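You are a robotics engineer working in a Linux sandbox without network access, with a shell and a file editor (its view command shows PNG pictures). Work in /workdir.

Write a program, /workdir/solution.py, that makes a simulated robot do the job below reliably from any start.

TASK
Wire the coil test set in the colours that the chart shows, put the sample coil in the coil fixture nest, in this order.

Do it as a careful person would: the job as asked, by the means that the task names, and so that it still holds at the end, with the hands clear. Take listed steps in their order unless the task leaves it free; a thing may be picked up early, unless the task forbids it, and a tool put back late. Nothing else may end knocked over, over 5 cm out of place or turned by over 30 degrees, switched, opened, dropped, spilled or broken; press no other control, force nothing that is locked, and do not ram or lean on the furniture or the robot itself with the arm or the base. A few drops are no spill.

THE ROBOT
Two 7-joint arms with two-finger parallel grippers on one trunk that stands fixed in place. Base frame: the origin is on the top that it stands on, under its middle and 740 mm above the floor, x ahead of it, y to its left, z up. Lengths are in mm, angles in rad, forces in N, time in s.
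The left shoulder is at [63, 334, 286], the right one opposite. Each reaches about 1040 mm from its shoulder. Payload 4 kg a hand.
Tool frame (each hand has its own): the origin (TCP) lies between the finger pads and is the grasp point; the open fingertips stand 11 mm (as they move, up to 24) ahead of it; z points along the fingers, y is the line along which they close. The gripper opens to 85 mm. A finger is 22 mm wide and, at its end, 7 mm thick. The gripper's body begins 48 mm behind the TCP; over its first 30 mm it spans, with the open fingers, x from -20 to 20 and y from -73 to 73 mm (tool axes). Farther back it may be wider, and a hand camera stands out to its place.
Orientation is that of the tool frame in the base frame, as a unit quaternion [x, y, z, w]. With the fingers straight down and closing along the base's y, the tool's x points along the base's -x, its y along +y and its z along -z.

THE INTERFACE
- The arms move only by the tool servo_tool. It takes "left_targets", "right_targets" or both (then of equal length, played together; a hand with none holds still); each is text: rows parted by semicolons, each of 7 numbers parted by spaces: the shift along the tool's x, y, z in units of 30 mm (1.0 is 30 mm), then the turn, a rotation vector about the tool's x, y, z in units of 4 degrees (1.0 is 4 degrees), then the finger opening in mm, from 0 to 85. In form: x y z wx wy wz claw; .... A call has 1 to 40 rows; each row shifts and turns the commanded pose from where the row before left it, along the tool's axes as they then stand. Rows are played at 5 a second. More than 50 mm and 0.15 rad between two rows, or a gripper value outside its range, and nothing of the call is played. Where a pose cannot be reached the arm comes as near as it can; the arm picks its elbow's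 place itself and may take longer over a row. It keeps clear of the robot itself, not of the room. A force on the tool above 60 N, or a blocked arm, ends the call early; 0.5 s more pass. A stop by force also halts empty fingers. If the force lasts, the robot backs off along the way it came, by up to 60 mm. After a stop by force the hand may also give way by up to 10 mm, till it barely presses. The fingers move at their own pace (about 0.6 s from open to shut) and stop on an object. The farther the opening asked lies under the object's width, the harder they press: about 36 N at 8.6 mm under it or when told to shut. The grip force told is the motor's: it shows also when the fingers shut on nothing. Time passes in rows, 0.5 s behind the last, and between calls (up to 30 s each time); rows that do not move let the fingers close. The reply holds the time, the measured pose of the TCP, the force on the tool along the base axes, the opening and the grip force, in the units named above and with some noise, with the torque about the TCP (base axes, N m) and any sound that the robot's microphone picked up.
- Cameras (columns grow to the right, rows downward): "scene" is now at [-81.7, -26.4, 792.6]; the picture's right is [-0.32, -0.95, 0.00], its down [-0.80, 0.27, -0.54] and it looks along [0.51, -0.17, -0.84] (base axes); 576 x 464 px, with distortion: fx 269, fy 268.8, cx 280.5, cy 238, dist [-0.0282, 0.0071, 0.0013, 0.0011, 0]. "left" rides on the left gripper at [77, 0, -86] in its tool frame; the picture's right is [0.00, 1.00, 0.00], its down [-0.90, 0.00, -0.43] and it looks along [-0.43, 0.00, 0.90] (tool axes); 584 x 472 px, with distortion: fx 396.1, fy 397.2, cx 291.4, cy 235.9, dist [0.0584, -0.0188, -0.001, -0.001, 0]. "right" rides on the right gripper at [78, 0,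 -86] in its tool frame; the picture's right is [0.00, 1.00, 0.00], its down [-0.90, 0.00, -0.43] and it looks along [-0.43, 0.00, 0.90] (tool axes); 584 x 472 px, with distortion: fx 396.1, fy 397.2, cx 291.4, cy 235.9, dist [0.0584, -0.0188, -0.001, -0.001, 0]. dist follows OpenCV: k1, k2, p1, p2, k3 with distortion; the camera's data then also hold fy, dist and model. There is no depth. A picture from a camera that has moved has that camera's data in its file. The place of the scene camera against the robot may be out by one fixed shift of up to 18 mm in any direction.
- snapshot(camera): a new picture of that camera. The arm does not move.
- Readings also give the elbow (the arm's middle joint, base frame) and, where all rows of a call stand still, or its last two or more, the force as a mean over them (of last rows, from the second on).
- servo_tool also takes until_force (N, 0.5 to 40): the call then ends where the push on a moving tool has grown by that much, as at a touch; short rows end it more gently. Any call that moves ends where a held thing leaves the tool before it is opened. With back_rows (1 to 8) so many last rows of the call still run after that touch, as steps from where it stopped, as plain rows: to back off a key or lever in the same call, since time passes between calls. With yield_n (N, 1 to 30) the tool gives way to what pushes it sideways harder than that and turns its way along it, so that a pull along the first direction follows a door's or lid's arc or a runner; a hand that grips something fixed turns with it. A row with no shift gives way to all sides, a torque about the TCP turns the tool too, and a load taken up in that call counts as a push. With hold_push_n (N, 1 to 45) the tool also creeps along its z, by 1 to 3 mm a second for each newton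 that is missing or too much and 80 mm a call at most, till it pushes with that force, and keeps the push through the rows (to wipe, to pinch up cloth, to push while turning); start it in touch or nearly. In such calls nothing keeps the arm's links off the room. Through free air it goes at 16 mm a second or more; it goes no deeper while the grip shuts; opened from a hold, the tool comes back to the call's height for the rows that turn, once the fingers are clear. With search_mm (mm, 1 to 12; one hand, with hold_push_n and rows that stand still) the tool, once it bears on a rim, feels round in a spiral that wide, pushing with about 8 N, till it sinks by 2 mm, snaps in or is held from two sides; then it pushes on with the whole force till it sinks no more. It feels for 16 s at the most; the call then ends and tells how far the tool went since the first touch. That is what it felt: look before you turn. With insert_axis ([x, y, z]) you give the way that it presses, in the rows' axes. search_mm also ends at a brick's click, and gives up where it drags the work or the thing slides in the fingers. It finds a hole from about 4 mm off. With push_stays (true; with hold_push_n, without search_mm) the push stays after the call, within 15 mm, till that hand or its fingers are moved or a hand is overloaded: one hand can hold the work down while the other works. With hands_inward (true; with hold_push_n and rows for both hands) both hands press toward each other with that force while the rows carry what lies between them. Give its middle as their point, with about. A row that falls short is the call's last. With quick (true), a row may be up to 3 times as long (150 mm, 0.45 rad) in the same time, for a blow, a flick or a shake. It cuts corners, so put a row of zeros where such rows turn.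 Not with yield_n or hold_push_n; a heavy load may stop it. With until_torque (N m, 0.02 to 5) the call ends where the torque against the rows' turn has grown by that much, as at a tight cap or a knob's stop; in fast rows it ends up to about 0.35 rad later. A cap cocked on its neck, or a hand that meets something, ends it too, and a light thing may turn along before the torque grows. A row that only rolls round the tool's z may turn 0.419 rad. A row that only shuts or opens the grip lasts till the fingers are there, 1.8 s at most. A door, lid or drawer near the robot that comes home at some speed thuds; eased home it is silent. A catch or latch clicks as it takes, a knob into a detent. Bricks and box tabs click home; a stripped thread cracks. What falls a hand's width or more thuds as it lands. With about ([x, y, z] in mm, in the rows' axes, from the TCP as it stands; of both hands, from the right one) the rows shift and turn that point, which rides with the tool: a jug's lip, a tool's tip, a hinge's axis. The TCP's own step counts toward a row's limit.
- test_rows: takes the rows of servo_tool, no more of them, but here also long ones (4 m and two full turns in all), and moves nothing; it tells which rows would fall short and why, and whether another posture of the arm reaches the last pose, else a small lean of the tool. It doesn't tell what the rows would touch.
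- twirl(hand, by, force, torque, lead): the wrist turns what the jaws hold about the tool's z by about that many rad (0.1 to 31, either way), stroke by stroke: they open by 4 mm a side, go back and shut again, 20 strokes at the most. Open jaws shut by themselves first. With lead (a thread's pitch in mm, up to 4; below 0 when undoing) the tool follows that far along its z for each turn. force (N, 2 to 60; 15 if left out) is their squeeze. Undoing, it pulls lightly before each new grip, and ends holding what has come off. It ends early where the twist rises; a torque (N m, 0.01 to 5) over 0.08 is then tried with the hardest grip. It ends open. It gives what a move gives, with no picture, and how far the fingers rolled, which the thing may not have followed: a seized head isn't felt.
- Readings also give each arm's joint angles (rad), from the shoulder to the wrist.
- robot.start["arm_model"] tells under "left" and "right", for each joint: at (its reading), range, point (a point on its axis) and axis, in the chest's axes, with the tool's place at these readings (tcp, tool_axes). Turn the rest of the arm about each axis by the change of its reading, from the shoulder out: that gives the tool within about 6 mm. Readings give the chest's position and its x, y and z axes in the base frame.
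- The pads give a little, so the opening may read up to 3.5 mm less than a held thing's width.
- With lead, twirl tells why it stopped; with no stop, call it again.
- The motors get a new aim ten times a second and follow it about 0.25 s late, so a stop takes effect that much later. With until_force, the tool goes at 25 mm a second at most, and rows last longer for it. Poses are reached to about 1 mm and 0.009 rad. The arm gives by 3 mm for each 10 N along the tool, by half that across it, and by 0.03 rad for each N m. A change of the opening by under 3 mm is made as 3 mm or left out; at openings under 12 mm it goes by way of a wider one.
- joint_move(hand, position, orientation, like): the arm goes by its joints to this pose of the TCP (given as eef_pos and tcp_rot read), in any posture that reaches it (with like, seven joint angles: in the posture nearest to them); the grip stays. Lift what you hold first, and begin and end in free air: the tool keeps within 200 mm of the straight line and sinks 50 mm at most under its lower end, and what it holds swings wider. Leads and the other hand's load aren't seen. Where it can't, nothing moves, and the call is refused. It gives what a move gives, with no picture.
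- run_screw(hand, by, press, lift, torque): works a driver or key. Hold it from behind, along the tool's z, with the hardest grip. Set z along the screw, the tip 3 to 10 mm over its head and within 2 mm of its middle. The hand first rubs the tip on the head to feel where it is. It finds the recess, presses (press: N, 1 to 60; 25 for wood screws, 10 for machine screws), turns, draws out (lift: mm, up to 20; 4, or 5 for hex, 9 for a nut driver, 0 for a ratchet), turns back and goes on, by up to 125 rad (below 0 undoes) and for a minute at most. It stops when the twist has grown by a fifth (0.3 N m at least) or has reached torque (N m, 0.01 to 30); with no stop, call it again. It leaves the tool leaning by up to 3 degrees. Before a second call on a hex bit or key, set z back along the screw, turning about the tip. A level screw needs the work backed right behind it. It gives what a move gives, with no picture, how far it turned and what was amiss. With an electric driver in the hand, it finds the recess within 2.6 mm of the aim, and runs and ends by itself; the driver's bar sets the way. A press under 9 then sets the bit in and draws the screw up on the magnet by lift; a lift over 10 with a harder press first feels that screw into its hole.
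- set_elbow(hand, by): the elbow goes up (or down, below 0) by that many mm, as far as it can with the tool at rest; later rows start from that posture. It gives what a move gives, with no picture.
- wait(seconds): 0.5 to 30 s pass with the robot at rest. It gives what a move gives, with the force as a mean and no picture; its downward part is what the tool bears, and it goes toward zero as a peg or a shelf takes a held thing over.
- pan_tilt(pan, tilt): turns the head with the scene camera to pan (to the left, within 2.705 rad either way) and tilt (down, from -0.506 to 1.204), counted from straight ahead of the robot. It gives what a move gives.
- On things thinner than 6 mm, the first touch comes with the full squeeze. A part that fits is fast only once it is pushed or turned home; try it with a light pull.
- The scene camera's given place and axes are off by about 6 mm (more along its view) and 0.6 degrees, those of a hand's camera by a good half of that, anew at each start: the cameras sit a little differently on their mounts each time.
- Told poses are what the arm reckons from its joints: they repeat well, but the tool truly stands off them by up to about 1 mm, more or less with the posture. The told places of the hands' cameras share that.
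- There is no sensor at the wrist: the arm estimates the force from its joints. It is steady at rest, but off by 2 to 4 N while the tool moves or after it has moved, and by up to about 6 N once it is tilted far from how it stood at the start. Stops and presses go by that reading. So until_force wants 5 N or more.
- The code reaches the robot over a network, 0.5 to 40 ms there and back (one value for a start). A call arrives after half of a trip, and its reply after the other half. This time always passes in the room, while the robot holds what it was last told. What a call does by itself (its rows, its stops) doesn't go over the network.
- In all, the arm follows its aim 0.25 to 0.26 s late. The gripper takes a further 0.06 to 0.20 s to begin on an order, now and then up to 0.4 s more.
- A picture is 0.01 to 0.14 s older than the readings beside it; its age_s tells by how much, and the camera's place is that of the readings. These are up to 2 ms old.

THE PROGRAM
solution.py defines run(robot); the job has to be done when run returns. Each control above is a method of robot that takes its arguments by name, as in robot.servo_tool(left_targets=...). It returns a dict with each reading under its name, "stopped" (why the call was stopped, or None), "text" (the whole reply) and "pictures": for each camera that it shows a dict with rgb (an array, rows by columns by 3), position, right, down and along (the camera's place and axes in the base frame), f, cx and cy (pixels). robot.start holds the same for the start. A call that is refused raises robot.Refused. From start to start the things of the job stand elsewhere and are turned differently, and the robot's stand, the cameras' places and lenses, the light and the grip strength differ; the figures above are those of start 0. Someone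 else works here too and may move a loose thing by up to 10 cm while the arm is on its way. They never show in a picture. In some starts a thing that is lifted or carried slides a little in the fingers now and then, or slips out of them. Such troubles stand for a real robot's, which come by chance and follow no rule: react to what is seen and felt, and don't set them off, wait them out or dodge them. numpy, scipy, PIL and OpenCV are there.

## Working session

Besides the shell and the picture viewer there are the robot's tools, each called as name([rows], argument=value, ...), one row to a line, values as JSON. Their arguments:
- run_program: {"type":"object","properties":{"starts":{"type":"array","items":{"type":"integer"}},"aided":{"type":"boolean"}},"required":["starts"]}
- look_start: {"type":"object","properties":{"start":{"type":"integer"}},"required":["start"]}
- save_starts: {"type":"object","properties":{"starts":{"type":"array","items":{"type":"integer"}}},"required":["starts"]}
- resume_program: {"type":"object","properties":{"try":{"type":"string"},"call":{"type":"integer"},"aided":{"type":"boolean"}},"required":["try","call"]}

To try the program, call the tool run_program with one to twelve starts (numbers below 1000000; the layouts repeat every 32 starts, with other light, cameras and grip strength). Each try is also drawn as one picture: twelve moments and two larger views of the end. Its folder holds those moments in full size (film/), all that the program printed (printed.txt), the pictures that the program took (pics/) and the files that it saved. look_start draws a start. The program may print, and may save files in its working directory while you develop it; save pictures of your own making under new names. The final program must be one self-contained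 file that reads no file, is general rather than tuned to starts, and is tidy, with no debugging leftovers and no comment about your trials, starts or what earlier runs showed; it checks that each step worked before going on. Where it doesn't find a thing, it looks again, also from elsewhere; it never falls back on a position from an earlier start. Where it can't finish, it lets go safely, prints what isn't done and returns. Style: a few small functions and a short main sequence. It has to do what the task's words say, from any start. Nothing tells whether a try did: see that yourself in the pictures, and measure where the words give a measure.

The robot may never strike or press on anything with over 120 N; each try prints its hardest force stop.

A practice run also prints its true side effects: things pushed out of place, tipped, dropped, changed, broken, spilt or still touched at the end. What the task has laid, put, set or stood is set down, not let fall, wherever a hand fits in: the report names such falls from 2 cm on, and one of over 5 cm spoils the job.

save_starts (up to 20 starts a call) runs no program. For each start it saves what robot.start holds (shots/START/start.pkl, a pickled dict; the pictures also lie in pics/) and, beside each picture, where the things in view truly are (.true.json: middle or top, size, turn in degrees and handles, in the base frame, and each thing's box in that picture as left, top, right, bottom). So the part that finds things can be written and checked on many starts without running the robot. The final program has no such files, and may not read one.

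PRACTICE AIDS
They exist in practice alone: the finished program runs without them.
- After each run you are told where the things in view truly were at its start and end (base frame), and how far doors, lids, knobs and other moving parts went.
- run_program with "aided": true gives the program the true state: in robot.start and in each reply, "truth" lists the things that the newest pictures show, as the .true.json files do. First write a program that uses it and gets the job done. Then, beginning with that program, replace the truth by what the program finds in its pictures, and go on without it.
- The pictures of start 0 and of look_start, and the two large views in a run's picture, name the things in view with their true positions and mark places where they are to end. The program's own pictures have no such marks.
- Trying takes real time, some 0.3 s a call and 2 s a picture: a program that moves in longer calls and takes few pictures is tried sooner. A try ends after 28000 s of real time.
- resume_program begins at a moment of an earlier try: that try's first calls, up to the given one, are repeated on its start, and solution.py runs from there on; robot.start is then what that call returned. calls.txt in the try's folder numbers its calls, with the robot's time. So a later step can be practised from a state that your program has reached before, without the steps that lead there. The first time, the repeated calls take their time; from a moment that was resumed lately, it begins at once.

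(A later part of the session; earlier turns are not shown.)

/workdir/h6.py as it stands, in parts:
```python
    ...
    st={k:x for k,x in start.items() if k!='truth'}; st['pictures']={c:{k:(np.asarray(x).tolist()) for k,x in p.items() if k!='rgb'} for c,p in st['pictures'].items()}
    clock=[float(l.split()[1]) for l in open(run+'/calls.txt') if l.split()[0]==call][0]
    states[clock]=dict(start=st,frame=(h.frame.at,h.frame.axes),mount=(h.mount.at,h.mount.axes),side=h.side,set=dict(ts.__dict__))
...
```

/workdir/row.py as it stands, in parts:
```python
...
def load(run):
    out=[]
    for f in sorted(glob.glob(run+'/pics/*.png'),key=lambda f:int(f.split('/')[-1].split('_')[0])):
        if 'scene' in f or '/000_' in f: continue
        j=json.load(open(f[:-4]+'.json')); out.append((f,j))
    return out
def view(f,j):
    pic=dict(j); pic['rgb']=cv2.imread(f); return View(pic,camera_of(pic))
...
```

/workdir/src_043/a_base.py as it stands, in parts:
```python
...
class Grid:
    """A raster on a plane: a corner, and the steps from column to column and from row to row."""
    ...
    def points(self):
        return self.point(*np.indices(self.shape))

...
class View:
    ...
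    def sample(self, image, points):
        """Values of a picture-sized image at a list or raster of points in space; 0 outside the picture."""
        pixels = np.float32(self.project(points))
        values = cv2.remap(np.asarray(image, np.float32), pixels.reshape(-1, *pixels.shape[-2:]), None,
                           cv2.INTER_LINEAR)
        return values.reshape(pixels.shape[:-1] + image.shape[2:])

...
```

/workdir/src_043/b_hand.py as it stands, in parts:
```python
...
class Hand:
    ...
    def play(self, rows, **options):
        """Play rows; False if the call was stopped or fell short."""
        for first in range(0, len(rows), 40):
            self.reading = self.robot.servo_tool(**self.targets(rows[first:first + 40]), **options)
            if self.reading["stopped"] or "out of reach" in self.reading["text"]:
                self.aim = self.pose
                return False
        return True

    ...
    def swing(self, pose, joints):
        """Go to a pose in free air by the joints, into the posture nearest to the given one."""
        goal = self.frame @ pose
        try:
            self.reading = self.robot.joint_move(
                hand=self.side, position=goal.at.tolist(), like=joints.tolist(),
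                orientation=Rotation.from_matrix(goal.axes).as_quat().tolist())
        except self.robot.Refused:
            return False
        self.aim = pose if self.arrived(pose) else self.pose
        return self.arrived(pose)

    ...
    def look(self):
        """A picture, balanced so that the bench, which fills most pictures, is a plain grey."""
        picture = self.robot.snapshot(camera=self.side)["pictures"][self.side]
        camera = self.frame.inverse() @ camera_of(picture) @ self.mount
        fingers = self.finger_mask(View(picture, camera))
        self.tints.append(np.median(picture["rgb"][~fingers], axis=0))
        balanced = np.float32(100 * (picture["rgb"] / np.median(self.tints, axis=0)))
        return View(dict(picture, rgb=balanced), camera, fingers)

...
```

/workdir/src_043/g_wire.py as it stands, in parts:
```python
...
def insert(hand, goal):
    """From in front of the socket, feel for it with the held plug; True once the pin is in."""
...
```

```bash
cd /workdir; cmp solution.py final_043.py && echo same; cat src/h_coil.py
```

```text
same


# ---------------------------------------------------------------- the coil

COIL_WIDTHS, COIL_OPENING = (29.0, 38.0), 52.0
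COIL_GRIP = 40.0  # the grasp point's height over the coil's feet
# Shifts (mm) and turns (degrees) with which the coil is tried in the nest.
NEST_TRIES = [(0, 0, 0), (0, 0, 6), (0, 0, -6), (2.5, 0, 0), (-2.5, 0, 0), (0, 2.5, 0), (0, -2.5, 0),
              (0, 0, 12), (0, 0, -12), *lattice((-2.5, 2.5), (-2.5, 2.5), (0,))]


def measure_coil(hand, guess):
    """The coil's pose from close by, on the bench or on the instruments; None if it isn't near the guess."""
    views = look_closely(hand, guess + COIL_MIDDLE, INWARD, 190.0)
    planes = [(view, Grid.flat(guess - 130, guess + 130, z, 2.0)) for view in views for z in (0.0, NEST_FLOOR)]
    places = [at for likeness, at in starmap(spot_coil, planes) if likeness > 0.5]
    if places:
        return fit_coil(views, max(places, key=lambda at: sum(coil_likeness(view, at) for view in views)))
    return fit_lying_coil(views, [at for at in starmap(spot_winding, planes) if at is not None])


def quarter_turns(pose, pivot):
    return [Pose(pivot, turn(quarter * np.pi / 2 * UP)) @ (pose - pivot) for quarter in range(4)]


def coil_path(tool, goal):
    """Tool poses that lift the coil well over the nest's rim and carry it to a goal."""
    first, last = (pose.at_height(NEST_RIM + 35 + COIL_GRIP) for pose in (tool, goal))
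    return [first, *between([first, last])]


def plan_coil_move(hand, relief, coil, targets):
    """The tool poses that take the coil by its top or its plate and set it down in one of some poses, or None."""
    def room(pose):
        return min(relief.room(pose(hand_points(opening))) for opening in (COIL_OPENING, 35.0))

    best = np.inf, None
    for lean, back, heading, flipped in product(range(0, 161, 10), (0, 11), range(0, 360, 15), (False, True)):
        axes = attitude(np.radians(heading), np.radians(lean), 0.0, flipped)
        held = Pose((COIL_GRIP if lean < 90 else COIL_PLATE) * UP - back * axes[:, 2], axes)
        tool = coil @ held
        cost = lean / 30 + back / 3 + max(4 - room(tool), 0) / 2
        if cost >= best[0] or room(tool) < 0.5 or cost + hand.plan(tool)[0] >= best[0]:
            continue
        for goal in (target @ held for target in targets):
            total = (cost + norm(turn_between(tool.axes, goal.axes)) / 3
                     + hand.plan(tool + HOVER, tool, *coil_path(tool, goal), goal)[0])
            if total < best[0] and wrist_in_front(goal) and room(goal) > 0.5:
                best = total, (tool, goal)
    return best[1]


def plan_stopover(hand, relief, coil):
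    """A move that stands the coil on a free spot, or else lays it there so that it can be stood up; or None."""
    middle, free = coil(COIL_MIDDLE) * (1, 1, 0), relief.clearance()
    spots = sorted(lattice(range(-400, 401, 40), range(-240, -59, 40), (0,)),
                   key=lambda spot: norm(spot - middle) + 0.8 * norm(spot - WORK_MIDDLE) - 30 * free[BENCH.cells(spot)])
    upright = [pose for spot in spots[:3] for pose in quarter_turns(Pose(spot, np.eye(3)), spot)]
    lying = (pose for spot in spots[:3] for pose in quarter_turns(coil + (spot - middle), spot))
    detours = (plan_coil_move(hand, relief, coil, [pose])
               for pose in lying if plan_coil_move(hand, relief, pose, upright))
    return plan_coil_move(hand, relief, coil, upright) or next(filter(None, detours), None)


def has_slid(hand, first_view, coil):
    """Whether the held coil has moved in the fingers since a picture showed it in a pose."""
    outline = first_view.outline(coil(coil_hull(np.zeros(3), 1.0))) & ~first_view.hidden
    pattern = (first_view.slopes * outline[..., None])[30:-30, 30:-30]
    scores = cv2.matchTemplate(hand.look().slopes, pattern, cv2.TM_CCORR)
    say("slide", np.subtract(np.unravel_index(np.argmax(scores), scores.shape), 30))
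    return norm(np.subtract(np.unravel_index(np.argmax(scores), scores.shape), 30)) > 7


def set_down(hand, tool):
    """Lower the held coil till it bears; True if that is no higher than planned."""
    if hand.move(tool + 16 * UP, until_force=8):
        hand.aim = hand.pose
        hand.move(tool - 10 * UP, step=3, until_force=6)
    say("lowered", hand.pose.at - tool.at, hand)
    hand.move(hand.pose)
    return hand.pose.at[2] < tool.at[2] + 1.9


def seat_coil(hand, nest, coil, tool, goal):
    """Take the held coil into the nest; where it slides in the fingers or won't go down, put it back."""
    way, first_view = coil_path(tool, goal), hand.look()
    for x, y, angle in NEST_TRIES if hand.move(*way, until_force=12) else ():
        if has_slid(hand, first_view, coil):
            break
        if set_down(hand, Pose(nest + (x, y, 0), turn(np.radians(angle) * UP)) @ (goal - nest)):
            return True
        hand.move(hand.aim + 8 * UP)
    if hand.width > COIL_WIDTHS[0]:
        hand.move(hand.aim.at_height(way[0].at[2]), way[0], until_force=12)
        set_down(hand, tool)
    return False


def move_coil(hand, test_set, relief, coil):
    """Take the coil to the nest if it stands on the bench, else to a free spot; True if it went down in the nest."""
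    nest, stands = test_set.nest, coil.at[2] == 0 and coil.axes[2, 2] > 0.99
    direct = stands and plan_coil_move(hand, relief, coil, quarter_turns(Pose(nest, np.eye(3)), nest))
    move = direct or plan_stopover(hand, relief, coil)
    say("move", bool(direct), move and [(pose.at, pose.axes[:, 2] * 100) for pose in move])
    if move is None:
        raise Unfinished("no grasp was found on it")
    if not pinch(hand, move[0], COIL_OPENING, COIL_WIDTHS):
        return False
    tag("coil held")
    seated = direct and seat_coil(hand, nest, coil, *move)
    if not direct and hand.move(*coil_path(*move), until_force=12):
        set_down(hand, move[1])
    let_go(hand, COIL_OPENING)
    return seated


def place_coil(hand, test_set, sight):
    """Put the coil in the nest, and see that it stands there."""
    guess, seated = sight.coil, False
    for _ in range(12):
        tag("coil placed")
        hand.grip(OPEN)
        coil = None if guess is None else measure_coil(hand, guess)
        say("coil", seated, coil and (coil.at, coil.axes[:, 0] * 100, coil.axes[:, 2] * 100), test_set.nest)
        if coil is None:
            sight = survey(hand, test_set, sight.plugged)
            guess = test_set.nest if sight.coil is None else sight.coil
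        elif seated and norm(coil(COIL_MIDDLE) - COIL_MIDDLE - test_set.nest) < 4:
            return
        else:
            seated = move_coil(hand, test_set, Relief(test_set, replace(sight, coil=None)), coil)
            guess = test_set.nest if seated else hand.aim((0, 0, 20)) * (1, 1, 0)
    raise Unfinished("it wasn't found" if coil is None else "it wouldn't go in")
```

View /workdir/runs/043_start1041/film.png

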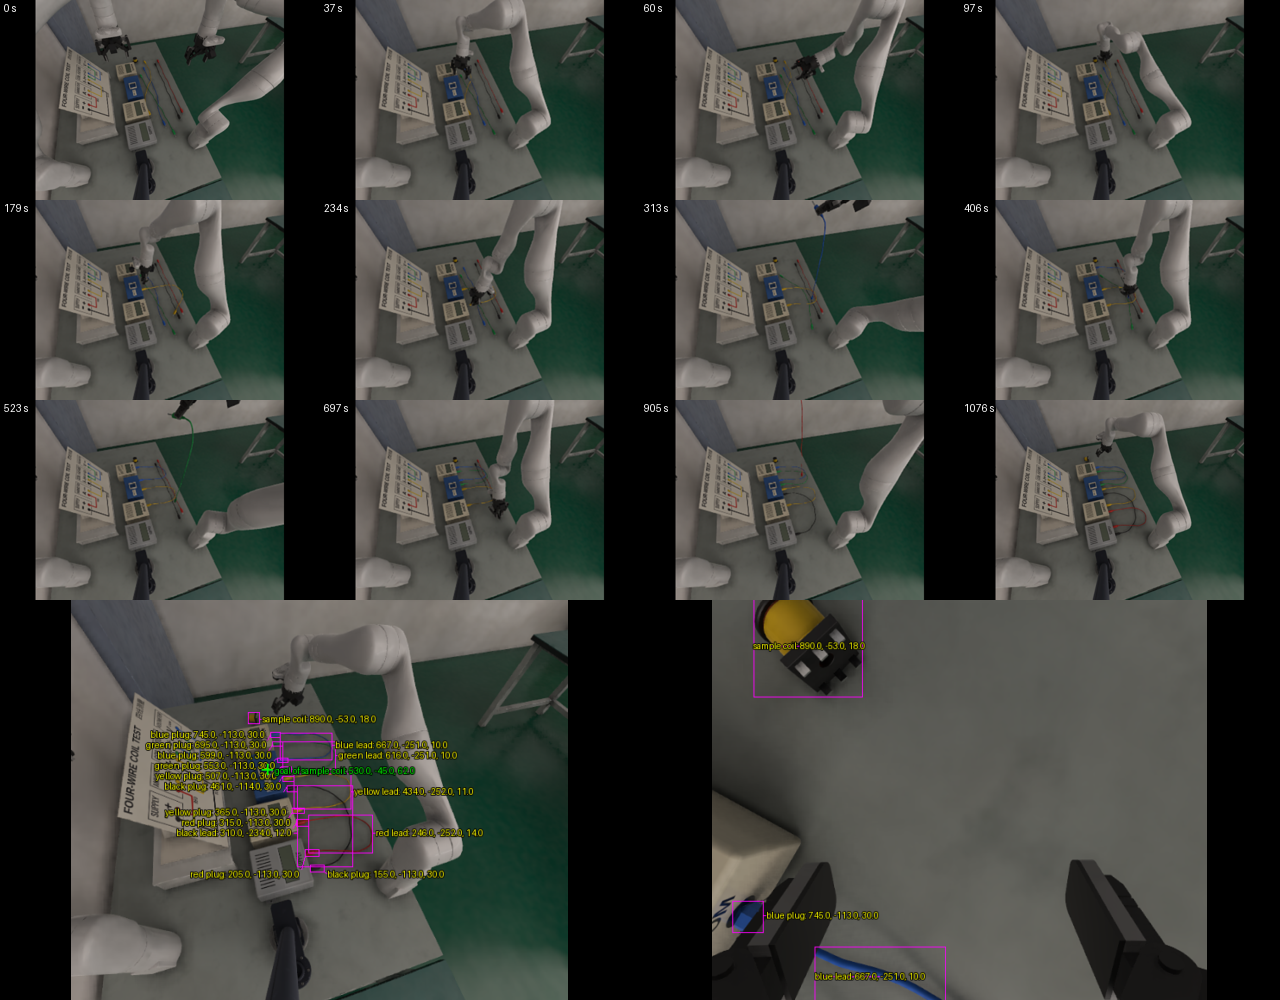

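```bash
cd /workdir && cat > sv.py <<'E'
"""sv.py RUN [first last]: top views of each survey of a log-less run"""
import sys
sys.path.insert(0,'.')
from row import *
run='runs/'+sys.argv[1]; P=load(run)
for k,(f,j) in enumerate(P): print('%d:%s(%d,%d,%d)'%(k,f.split('/')[-1][:3],*j['position']),end=' ')
E
python3 sv.py 043_start1041; echo; cat mont.py; ls runs/043_start1041/film; sed -n 1,60p src/e_survey.py; grep -n "def survey" -A32 src/e_survey.py
```

```text
0:005(512,-343,229) 1:007(512,-261,115) 2:009(305,-343,222) 3:012(758,-339,231) 4:015(518,-152,204) 5:021(620,-179,191) 6:026(411,-187,191) 7:028(231,-240,199) 8:034(716,-226,191) 9:038(462,-299,187) 10:040(546,-64,248) 11:044(214,-228,418) 12:046(515,-227,417) 13:049(811,-226,417) 14:052(807,-145,203) 15:054(826,-250,204) 16:082(209,-229,417) 17:084(510,-229,417) 18:087(811,-226,417) 19:091(237,-316,204) 20:093(312,-238,205) 21:116(216,-227,418) 22:118(515,-227,418) 23:121(811,-226,418) 24:123(737,-116,204) 25:125(738,-224,205) 26:151(811,-225,418) 27:153(510,-225,418) 28:155(215,-228,418) 29:158(376,-325,204) 30:160(366,-221,205) 31:185(811,-225,418) 32:187(510,-226,418) 33:190(215,-228,417) 34:193(171,-274,204) 35:195(188,-171,205) 36:222(810,-225,418) 37:224(511,-226,418) 38:227(215,-227,418) 39:229(313,-325,204) 40:231(356,-224,205) 41:256(810,-225,417) 42:259(511,-226,418) 43:261(215,-228,418) 44:263(245,-344,204) 45:265(234,-237,205) 46:286(215,-227,418) 47:288(515,-227,418) 48:290(811,-225,417) 49:293(602,-296,205) 50:295(559,-387,206) 51:317(209,-230,417) 52:319(510,-230,418) 53:321(811,-225,417) 54:323(790,-261,204) 55:325(802,-367,204) 56:343(209,-229,417) 57:345(510,-230,418) 58:348(811,-225,417) 59:351(553,-211,205) 60:353(546,-314,205) 61:374(209,-231,418) 62:376(510,-230,417) 63:378(811,-225,417)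 64:381(139,-158,227) 65:383(265,-158,228) 66:385(390,-158,227) 67:387(517,-157,228) 68:389(642,-157,228) 69:393(765,-155,227) 70:396(852,-66,212) 71:398(852,-168,213) 72:405(891,-103,148) 73:411(848,-66,213) 74:413(849,-168,212) 
import sys,cv2,numpy as np
def mont(files,out,cols=3,scale=1.0,labels=True):
    ims=[]
    for f in files:
        im=cv2.imread(f) if isinstance(f,str) else f
        if scale!=1: im=cv2.resize(im,None,fx=scale,fy=scale,interpolation=cv2.INTER_CUBIC if scale>1 else cv2.INTER_AREA)
        if labels and isinstance(f,str): cv2.putText(im,'/'.join(f.split('/')[-3:]).replace('pics/',''),(4,14),0,0.45,(0,255,255),1)
        ims.append(im)
    H=max(i.shape[0] for i in ims);W=max(i.shape[1] for i in ims)
    rows=(len(ims)+cols-1)//cols
    o=np.zeros((rows*H,cols*W,3),np.uint8)
    for k,i in enumerate(ims):
        o[k//cols*H:k//cols*H+i.shape[0],k%cols*W:k%cols*W+i.shape[1]]=i
    cv2.imwrite(out,o)
if __name__=='__main__':
    mont(sys.argv[4:],sys.argv[1],int(sys.argv[2]),float(sys.argv[3]))
00_0s.png
01_37s.png
02_60s.png
03_97s.png
04_179s.png
05_234s.png
06_313s.png
07_406s.png
08_523s.png
09_697s.png
10_905s.png
11_1076s.png


# ---------------------------------------------------------------- what is on the bench

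BENCH = Grid.flat((-640, -340), (640, 200), 4.0, 1.0)
STANDING, LYING = (Grid.flat((-620, -310), (620, 130), z, 2.0) for z in (0.0, PLUG_HALF_WIDTH))
ARM_FOOT_RADIUS, POLE_RADIUS = 52.0, 70.0
BENCH_EDGE = -280.0
WORK_MIDDLE = vec(-80, -160, 0)
WORK_AREA = vec(-400, -262, 0), vec(400, -50, 0)  # corners of the part of the bench where plugs are laid


@dataclass
class TestSet:
    sockets: np.ndarray
    colours: list  # what the chart asks for at each socket
    nest: np.ndarray
    posts: list  # the places and radii of the robot's own parts that stand on the bench

    @property
    def cases(self):
        """Two corners of the box round the row of instruments."""
        return vec(self.sockets[0, 0] - 47, -0.5, 0), vec(self.sockets[-1, 0] + 47, 400, CASE_TOP)

    def seat(self, socket, gap=0.0):
        """A plug in a socket, or so far out of it."""
        return Plug(self.colours[socket], self.sockets[socket] - (PLUG_HALF_LENGTH + gap) * INWARD, np.pi / 2)

    def pair(self, colour):
        """The two sockets of a lead, the one farther from the middle first."""
        return sorted((k for k, wanted in enumerate(self.colours) if wanted == colour),
                      key=lambda k: -abs(self.sockets[k, 0] - WORK_MIDDLE[0]))

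    def under_loops(self, colours, point):
        """Whether a point is inside or under the loop that one of some leads makes once it is wired."""
        spans = (np.sort(self.sockets[self.pair(colour), 0]) for colour in colours)
        return any(left - 25 < point[0] < right + 25 and point[1] > (right - left) / 3 - 300 for left, right in spans)


@dataclass
class Sight:
    loose: list  # plugs that lie on the bench
    plugged: dict  # socket: the plug that sits in it
    coil: np.ndarray
    cables: dict  # colour: mask on BENCH

    @property
    def plugs(self):
        return self.loose + list(self.plugged.values())

    def with_ends_in(self, count):
        """The colours of the leads that have so many plugs in sockets."""
        return [colour for colour in COLOURS if sum(plug.colour == colour for plug in self.plugged.values()) == count]

    def unplugged(self, plug):
        return replace(self, plugged={socket: other for socket, other in self.plugged.items() if other is not plug})


def study_test_set(hand):
    """Find the sockets and the nest, and read the chart."""
178:def survey(hand, test_set, used):
179-    """Look the bench over from above, and again from elsewhere while something is missing."""
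180-    stops = [(-300, -130), (0, -130), (300, -130)]
181-    stops = stops if hand.aim.at[0] < 0 else stops[::-1]
182-    stops += [(450, -50), (-450, -50), (430, -220), (-430, -220), (140, -60), (-170, -60), (0, -240)]
183-    views = []
184-    hand.grip(OPEN)
185-    for count, (x, y) in enumerate(stops, 1):
186-        view = hand.look_from(vec(x, y, 420), vec(x, y, 0), range(0, 360, 90 if count <= 3 else 30))
187-        views += [view] if view else []
188-        if count in (3, 5, 7, len(stops)):
189-            sight = make_out(views, test_set, used)
190-            if len(sight.plugs) == SOCKET_COUNT and sight.coil is not None:
191-                break
192-    return sight
193-
194-
195-def standing_out(hand, test_set):
196-    """The sockets whose plugs don't look fully seated from close by."""
197-    stops = np.linspace(test_set.sockets[0, 0] - 20, test_set.sockets[-1, 0] + 20, 6)
198-    views = [hand.look_from(vec(x, -60, 230), vec(x, -25, 30), range(0, 360, 90)) for x in stops]
199-    views = [view.without(view.box(*test_set.cases)) for view in views if view]
200-    say("gaps", [float(measure_gap(views, test_set, socket)) for socket in range(SOCKET_COUNT)])
201-    return {socket for socket in range(SOCKET_COUNT) if measure_gap(views, test_set, socket) > 1.5}
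202-
203-
204-def look_closely(hand, point, across, distance=200.0):
205-    """Pictures of a point from above, from either side of it."""
206-    views = [hand.look_from(point + distance * (UP + side * across), point) for side in (0.27, -0.27)]
207-    return [view for view in views if view]
208-
209-
210-class Relief:
```

View /workdir/runs/043_start1040/film.png

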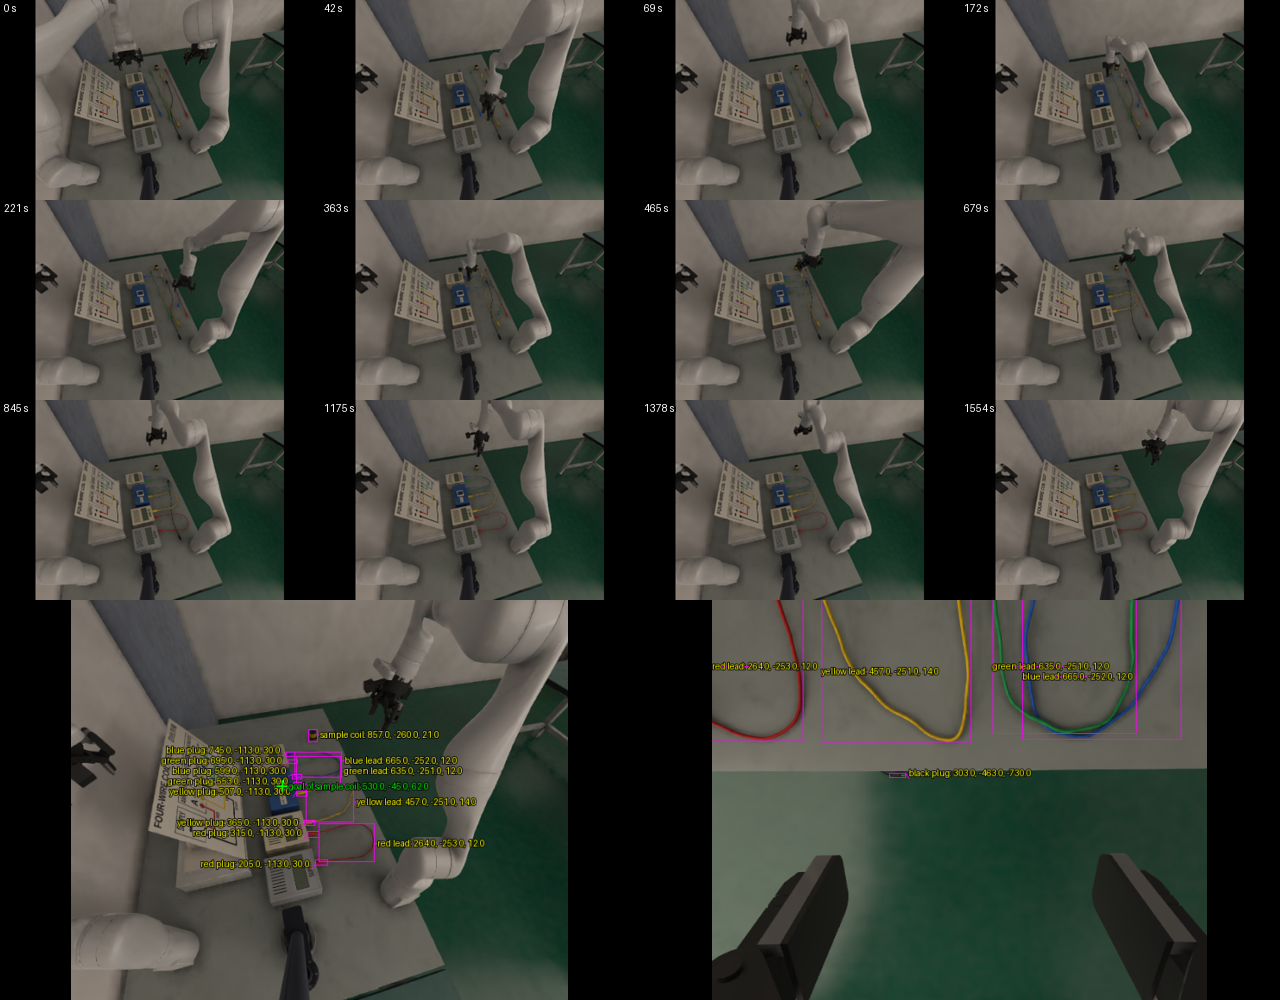

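View /workdir/runs/043_start1042/film.png

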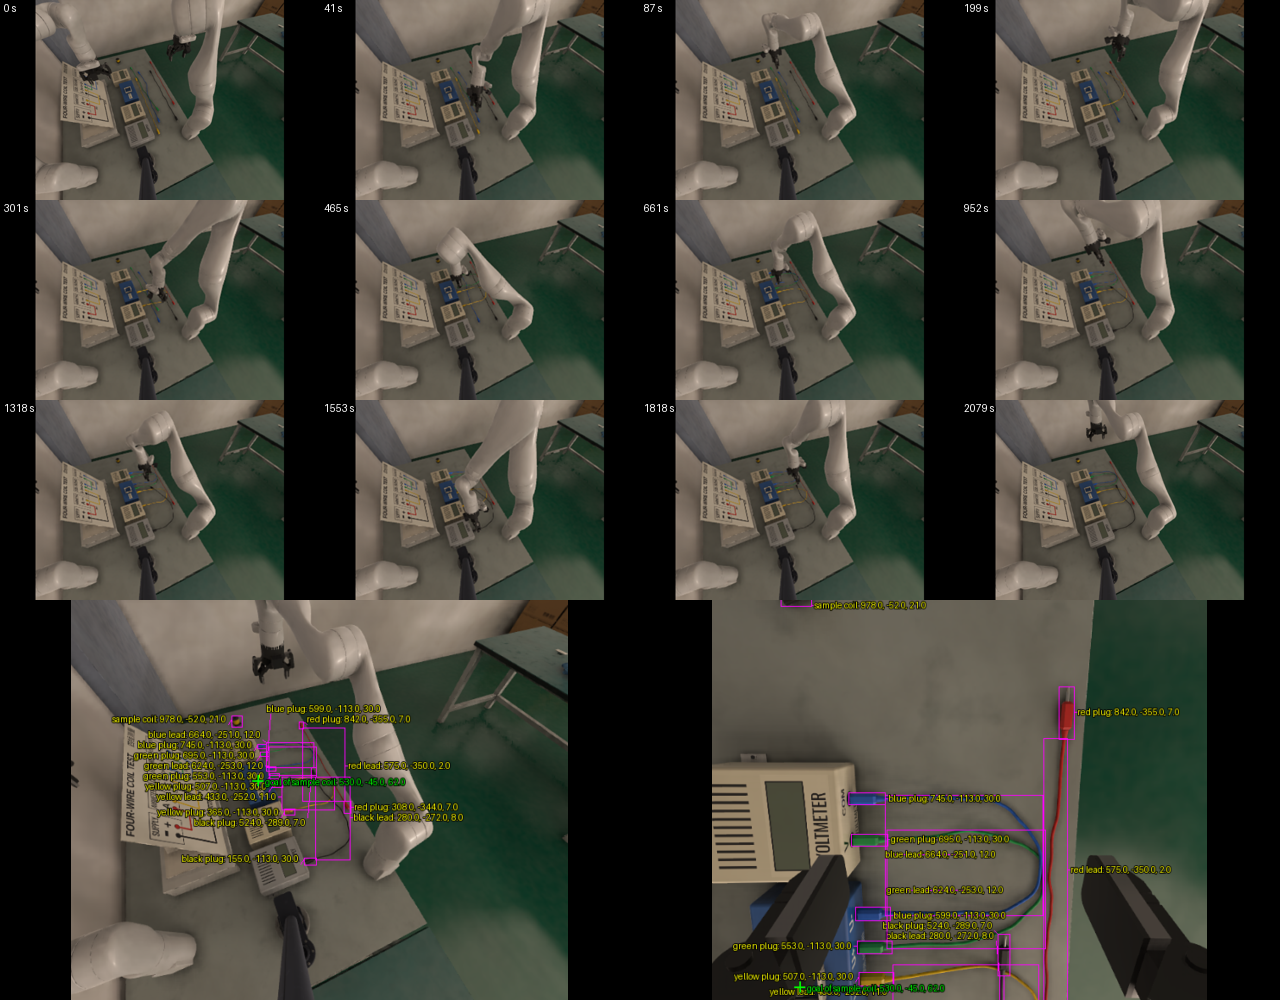

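```bash
cd /workdir && cat > sv.py <<'E'
"""sv.py RUN [first last]: top views of each survey of a log-less run"""
import sys
sys.path.insert(0,'.')
from row import *
run='runs/'+sys.argv[1]; P=load(run); lo,hi=(map(int,sys.argv[2:4]) if len(sys.argv)>2 else (0,999))
calls=[l.split() for l in open(run+'/calls.txt') if 'snapshot' in l]
side=np.sign(np.median([j['position'][1] for f,j in P]))
high=[410<j['position'][2]<425 for f,j in P]
groups=[];k=0
while k<len(P):
    if high[k]:
        e=k
        while e<len(P) and high[e]: e+=1
        groups.append((k,e)); k=e
    else: k+=1
ims=[]
for a,b in groups:
    if not lo<=a<=hi: continue
    vs=[view(*P[k]) for k in range(a,min(a+3,b))]
    g=Grid((40,side*40,5),(1.25,0,0),(0,side*1.25,0),780,330); pts=g.points()
    near=np.argmin([np.abs(pts[...,0]-v.camera.at[0]) for v in vs],0)
    im=np.zeros(g.shape+(3,),np.float32)
    for i,v in enumerate(vs): im[near==i]=(v.sample(v.rgb,pts)*130/np.median(v.rgb))[near==i]
    im=np.uint8(np.clip(im,0,255)); cv2.putText(im,'v%d-%d call %s t%s'%(a,b-1,calls[a][0],calls[a][1]),(3,320),0,.6,(255,255,255),2); ims.append(im)
    print((a,b),[(k,*map(int,P[k][1]['position'][:2])) for k in range(b,len(P)) if not any(high[b:k+1])])
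if len(ims)%2: ims.append(ims[0]*0)
cv2.imwrite('v/a.png',np.hstack([np.vstack(ims[0::2]),np.vstack(ims[1::2])]))
E
python3 sv.py 043_start1041 0 45 && cp v/a.png v/b.png; python3 sv.py 043_start1040 0 75
```

```text
(11, 14) [(14, 807, -145), (15, 826, -250)]
(16, 19) [(19, 237, -316), (20, 312, -238)]
(21, 24) [(24, 737, -116), (25, 738, -224)]
(26, 29) [(29, 376, -325), (30, 366, -221)]
(31, 34) [(34, 171, -274), (35, 188, -171)]
(36, 39) [(39, 313, -325), (40, 356, -224)]
(41, 44) [(44, 245, -344), (45, 234, -237)]
(11, 14) [(14, 347, -217), (15, 329, -110)]
(16, 17) [(17, 514, -234)]
(18, 19) [(19, 350, -367), (20, 396, -266)]
(21, 22) [(22, 513, -233)]
(23, 24) [(24, 809, -144), (25, 820, -252), (26, 813, -234), (27, 513, -233)]
(28, 29) [(29, 291, -348), (30, 335, -251)]
(31, 33) [(33, 208, -231), (34, 239, -311), (35, 219, -207)]
(36, 39) [(39, 240, -317), (40, 323, -248), (41, 207, -231)]
(42, 43) [(43, 813, -233), (44, 813, -298), (45, 814, -406), (46, 215, -227)]
(47, 49) [(49, 531, -210), (50, 583, -307), (51, 208, -231)]
(52, 54) [(54, 156, -272), (55, 129, -178), (56, 216, -228)]
(57, 64) [(64, 931, -324), (65, 84, -486), (66, 656, -157), (67, 342, -154)]
(68, 69) [(69, 163, -293), (70, 131, -190), (71, 216, -227), (72, 516, -227), (73, 813, -233)]
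(74, 77) [(77, 84, -486), (78, 657, -158)]
```

View /workdir/v/b.png

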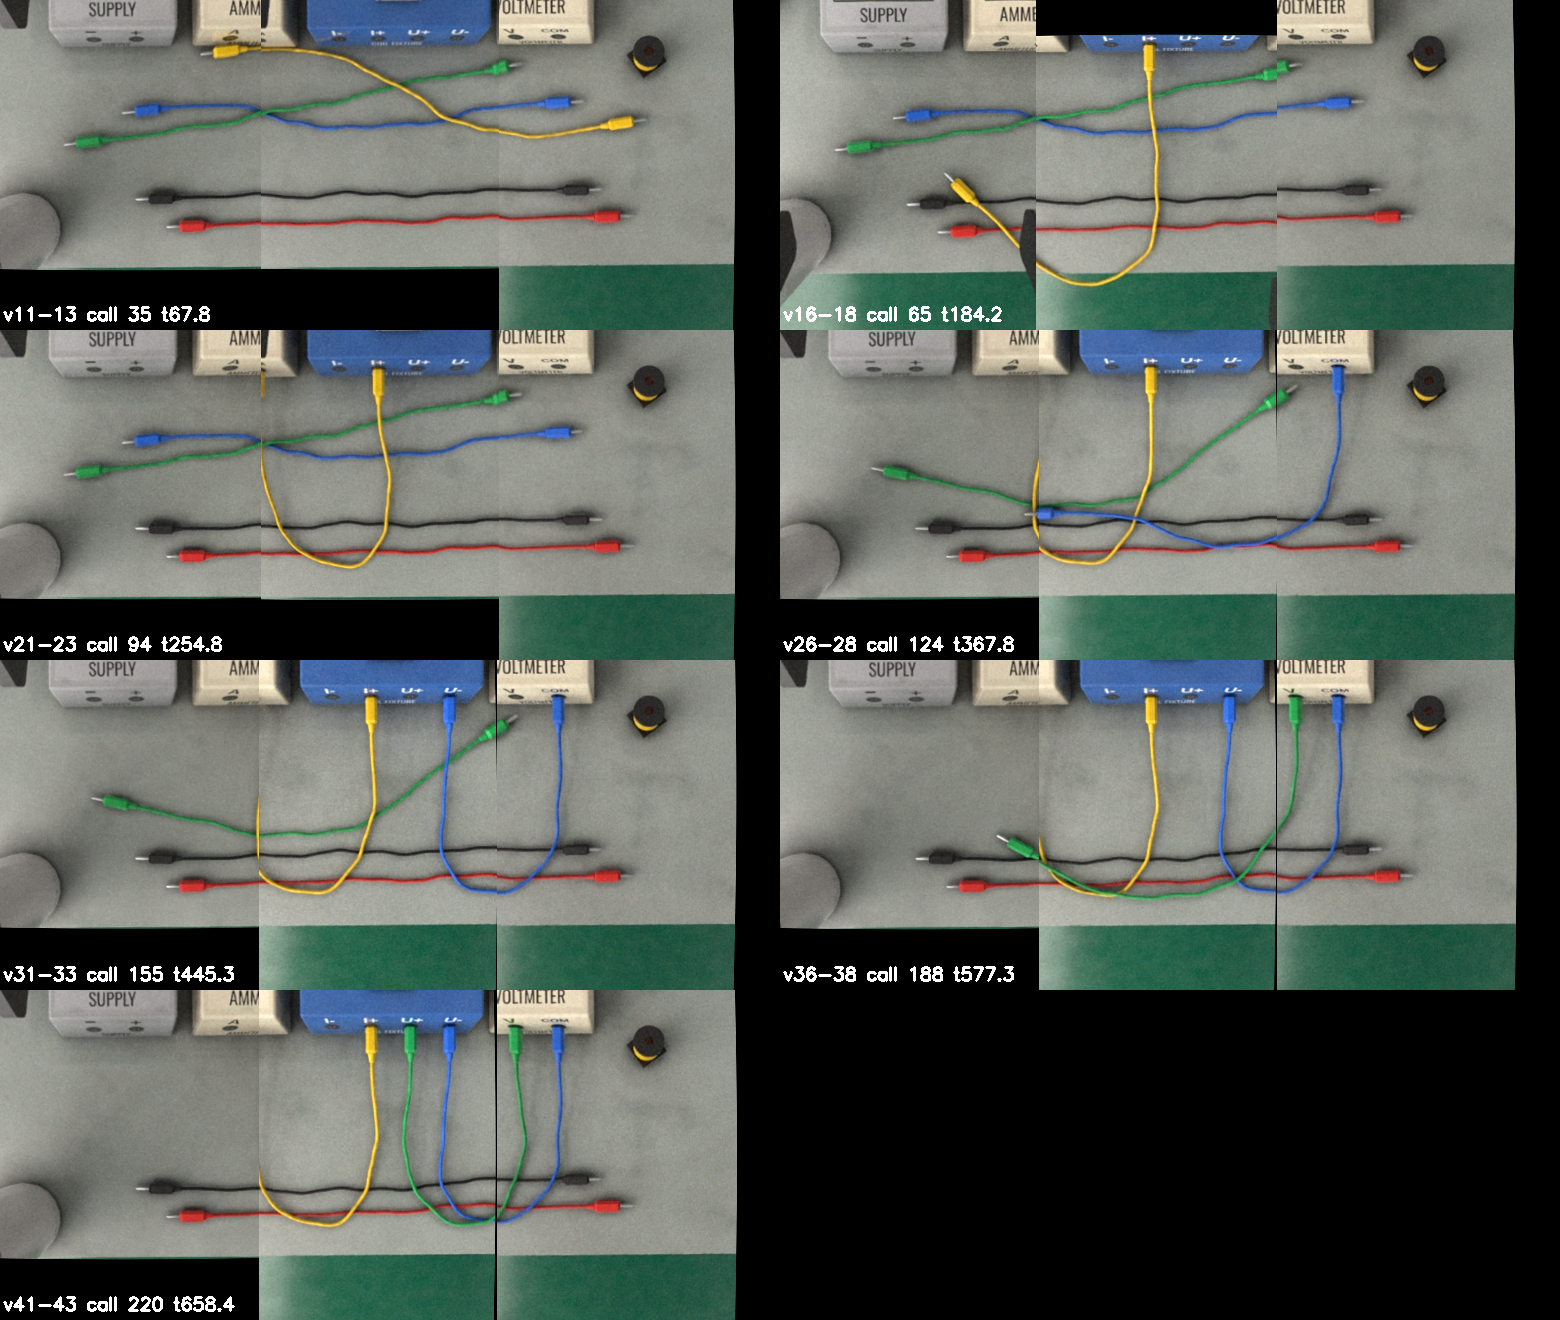

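View /workdir/v/a.png

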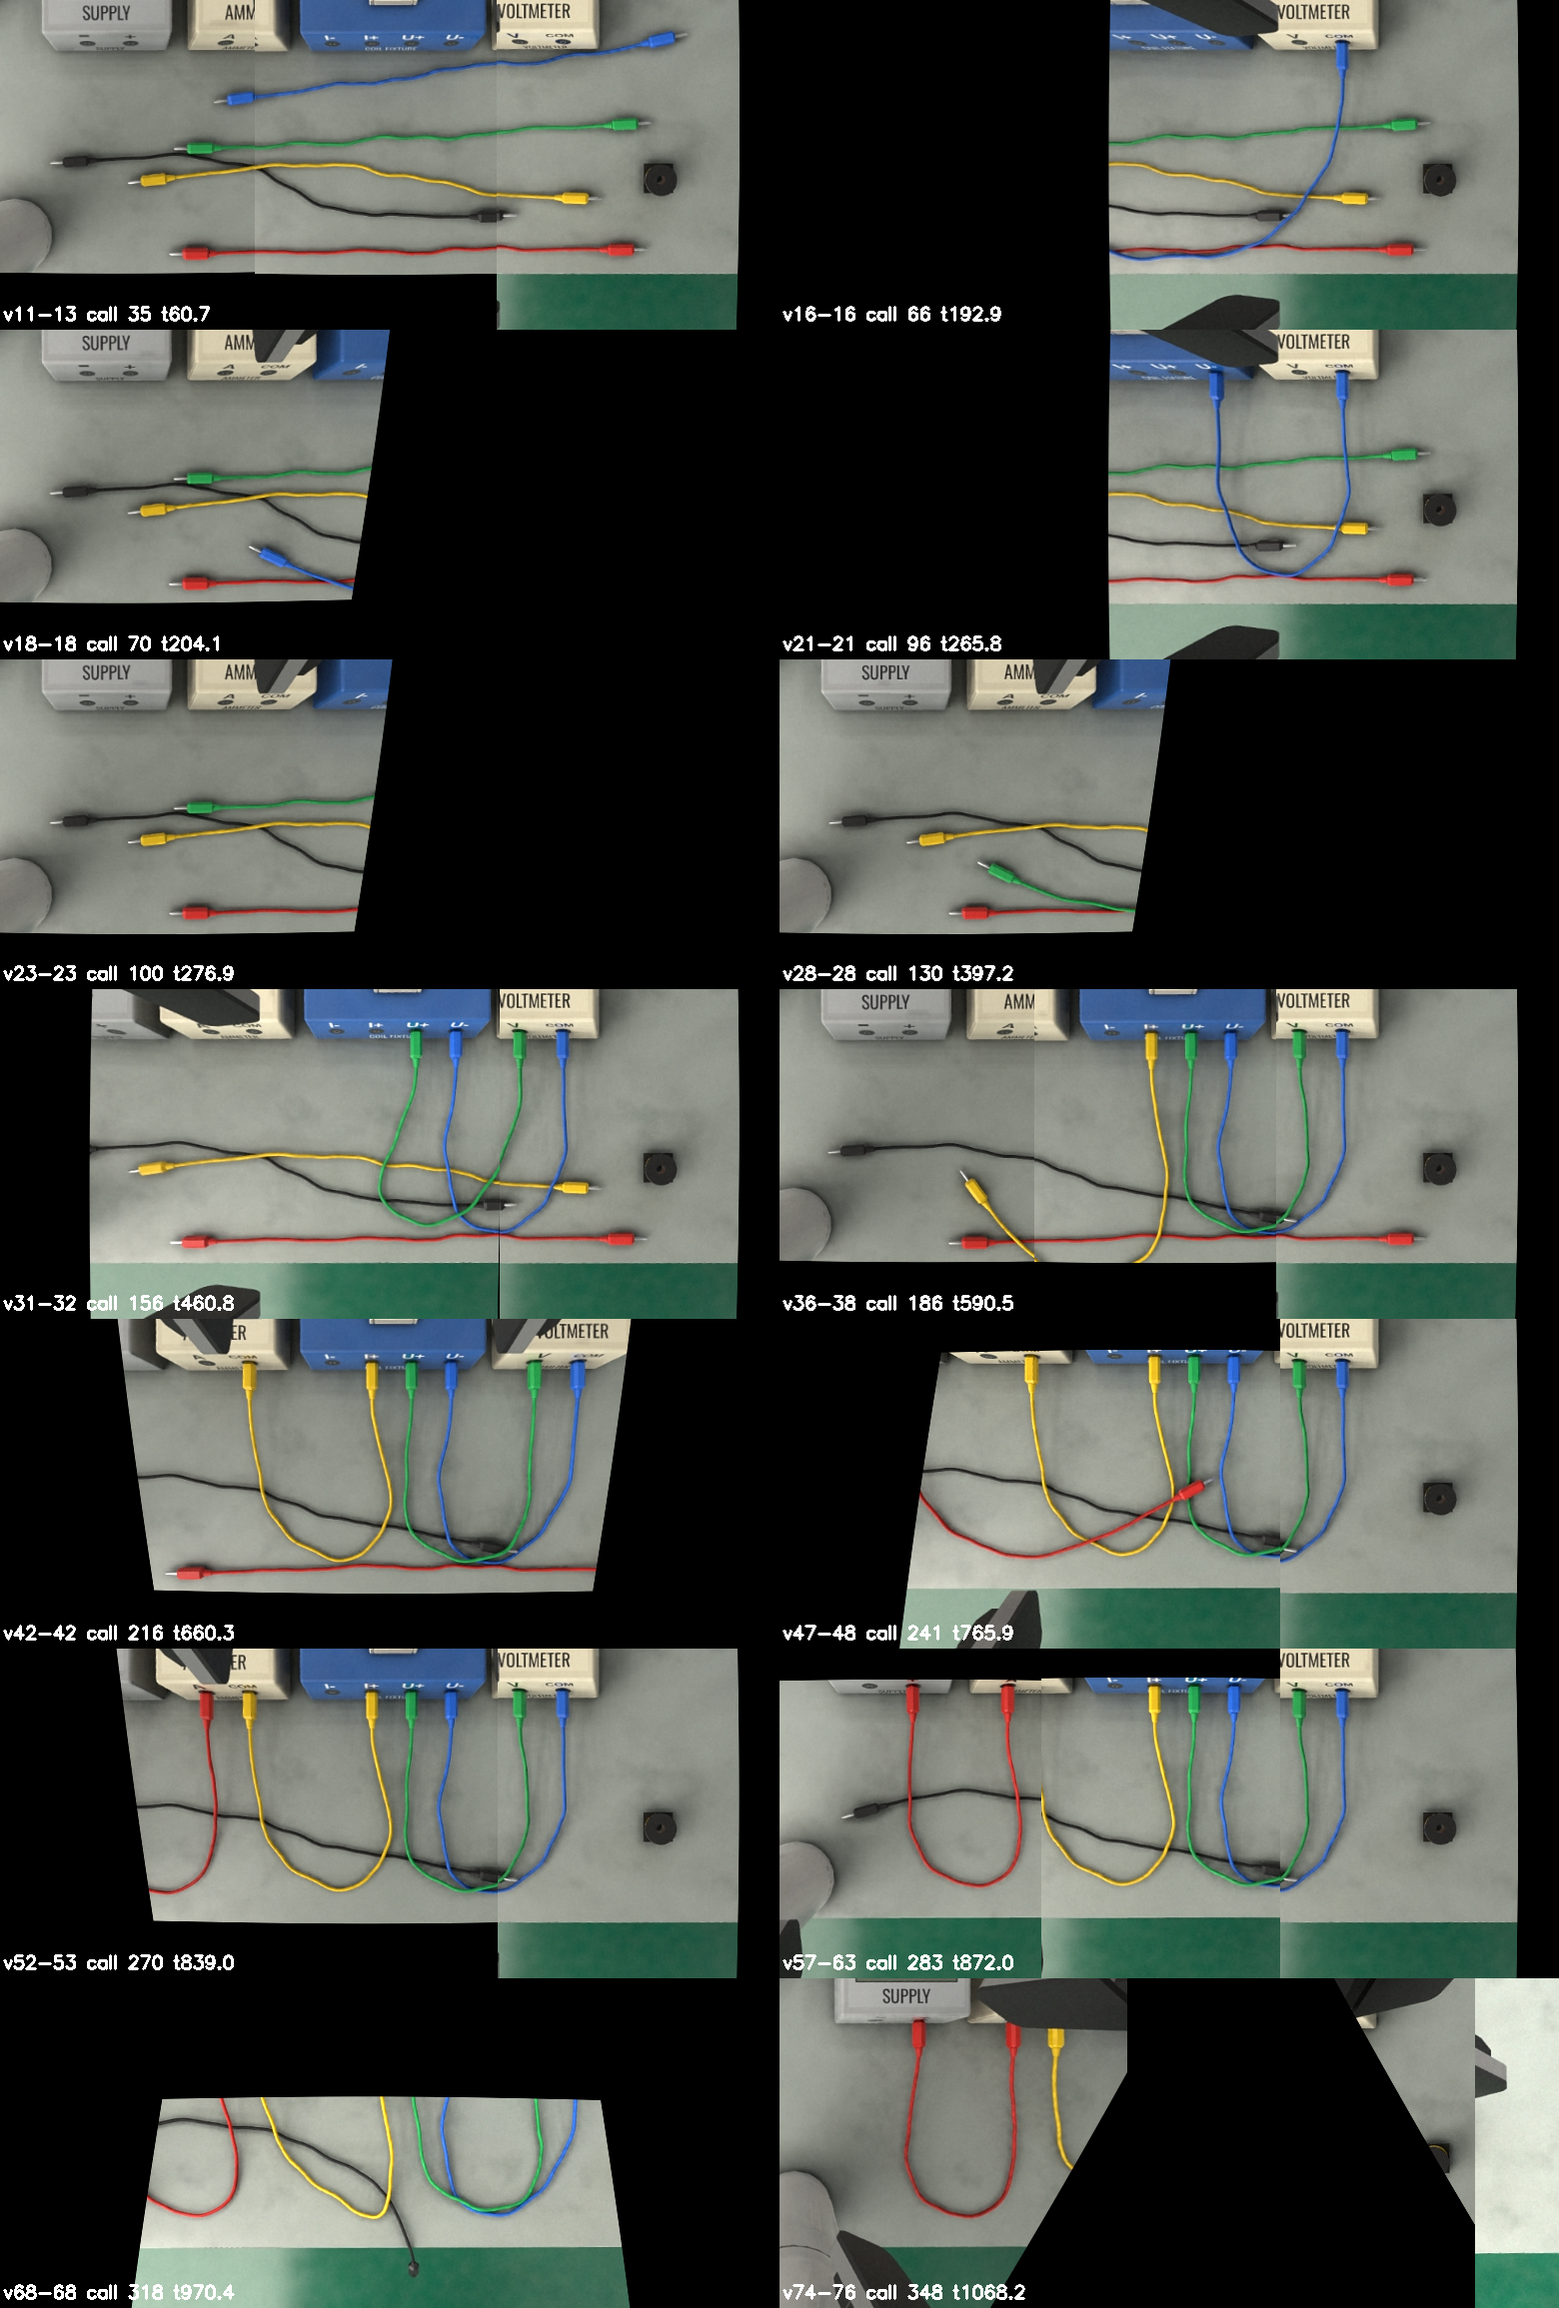

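```bash
cd /workdir && sed -i 's/410<j/405<j/; s/<425 for/<445 for/' sv.py && tail -32 runs/043_start1041/calls.txt | tr '\n' ';'; R=runs/043_start1041/pics; python3 mont.py v/b.png 3 1 $R/393_right.png $R/396_right.png $R/398_right.png $R/405_right.png $R/411_right.png $R/413_right.png; echo; sed -n '268,362p' runs/043_start1040/calls.txt | sed 's/servo_tool/S/; s/snapshot/PIC/; s/joint_move/J/; s/ s / /' | tr '\n' ';'; python3 sv.py 043_start1040 50 85
```

```text
337 1037.4 s snapshot;338 1039.1 s servo_tool;339 1039.1 s snapshot;340 1040.9 s servo_tool;341 1040.9 s snapshot;342 1042.7 s servo_tool;343 1042.7 s snapshot;344 1044.5 s servo_tool;345 1044.5 s snapshot;346 1045.7 s servo_tool;347 1050.2 s joint_move;348 1051.5 s servo_tool;349 1051.6 s snapshot;350 1053.6 s servo_tool;351 1055.3 s servo_tool;352 1055.4 s snapshot;353 1057.0 s servo_tool;354 1057.0 s snapshot;355 1059.2 s servo_tool;356 1060.1 s servo_tool;357 1061.2 s servo_tool;358 1063.2 s servo_tool;359 1064.8 s servo_tool;360 1064.8 s snapshot;361 1067.8 s servo_tool;362 1068.9 s servo_tool;363 1071.1 s servo_tool;364 1072.2 s servo_tool;365 1073.7 s servo_tool;366 1073.8 s snapshot;367 1075.5 s servo_tool;368 1075.5 s snapshot;
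268 836.5 PIC;269 839.0 S;270 839.0 PIC;271 845.0 J;272 845.0 PIC;273 857.4 J;274 858.7 S;275 858.7 PIC;276 860.5 S;277 860.5 PIC;278 864.9 S;279 866.2 S;280 869.4 J;281 869.4 PIC;282 872.0 S;283 872.0 PIC;284 877.8 J;285 877.8 PIC;286 886.3 J;287 887.8 S;288 889.1 S;289 890.2 S;290 892.2 S;291 893.1 S;292 900.4 S;293 902.3 S;294 905.3 S;295 906.6 S;296 908.7 S;297 910.0 S;298 911.3 S;299 917.9 J;300 917.9 PIC;301 920.4 S;302 920.4 PIC;303 926.4 J;304 926.4 PIC;305 931.0 S;306 931.0 PIC;307 935.5 J;308 935.5 PIC;309 945.6 J;310 945.6 PIC;311 954.1 J;312 954.1 PIC;313 965.2 J;314 965.2 PIC;315 967.8 S;316 967.8 PIC;317 970.4 S;318 970.4 PIC;319 979.9 J;320 981.2 S;321 981.2 PIC;322 982.5 S;323 985.8 J;324 987.1 S;325 987.1 PIC;326 991.6 S;327 1000.3 J;328 1001.8 S;329 1003.1 S;330 1004.2 S;331 1006.2 S;332 1007.1 S;333 1028.7 S;334 1034.2 S;335 1039.3 S;336 1042.6 S;337 1043.5 S;338 1045.6 S;339 1047.1 S;340 1048.4 S;341 1054.7 J;342 1054.7 PIC;343 1057.2 S;344 1057.2 PIC;345 1063.2 J;346 1063.2 PIC;347 1068.2 J;348 1068.2 PIC;349 1072.2 J;350 1072.2 PIC;351 1081.2 J;352 1081.2 PIC;353 1089.9 J;354 1089.9 PIC;355 1100.9 J;356 1100.9 PIC;357 1103.5 S;358 1103.5 PIC;359 1106.0 S;360 1106.0 PIC;361 1113.1 S;362 1119.7 J;(51, 54) [(54, 156, -272), (55, 129, -178)]
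(56, 65) [(65, 84, -486)]
(66, 69) [(69, 163, -293), (70, 131, -190)]
(71, 77) [(77, 84, -486)]
(78, 87) [(87, 84, -486)]
```

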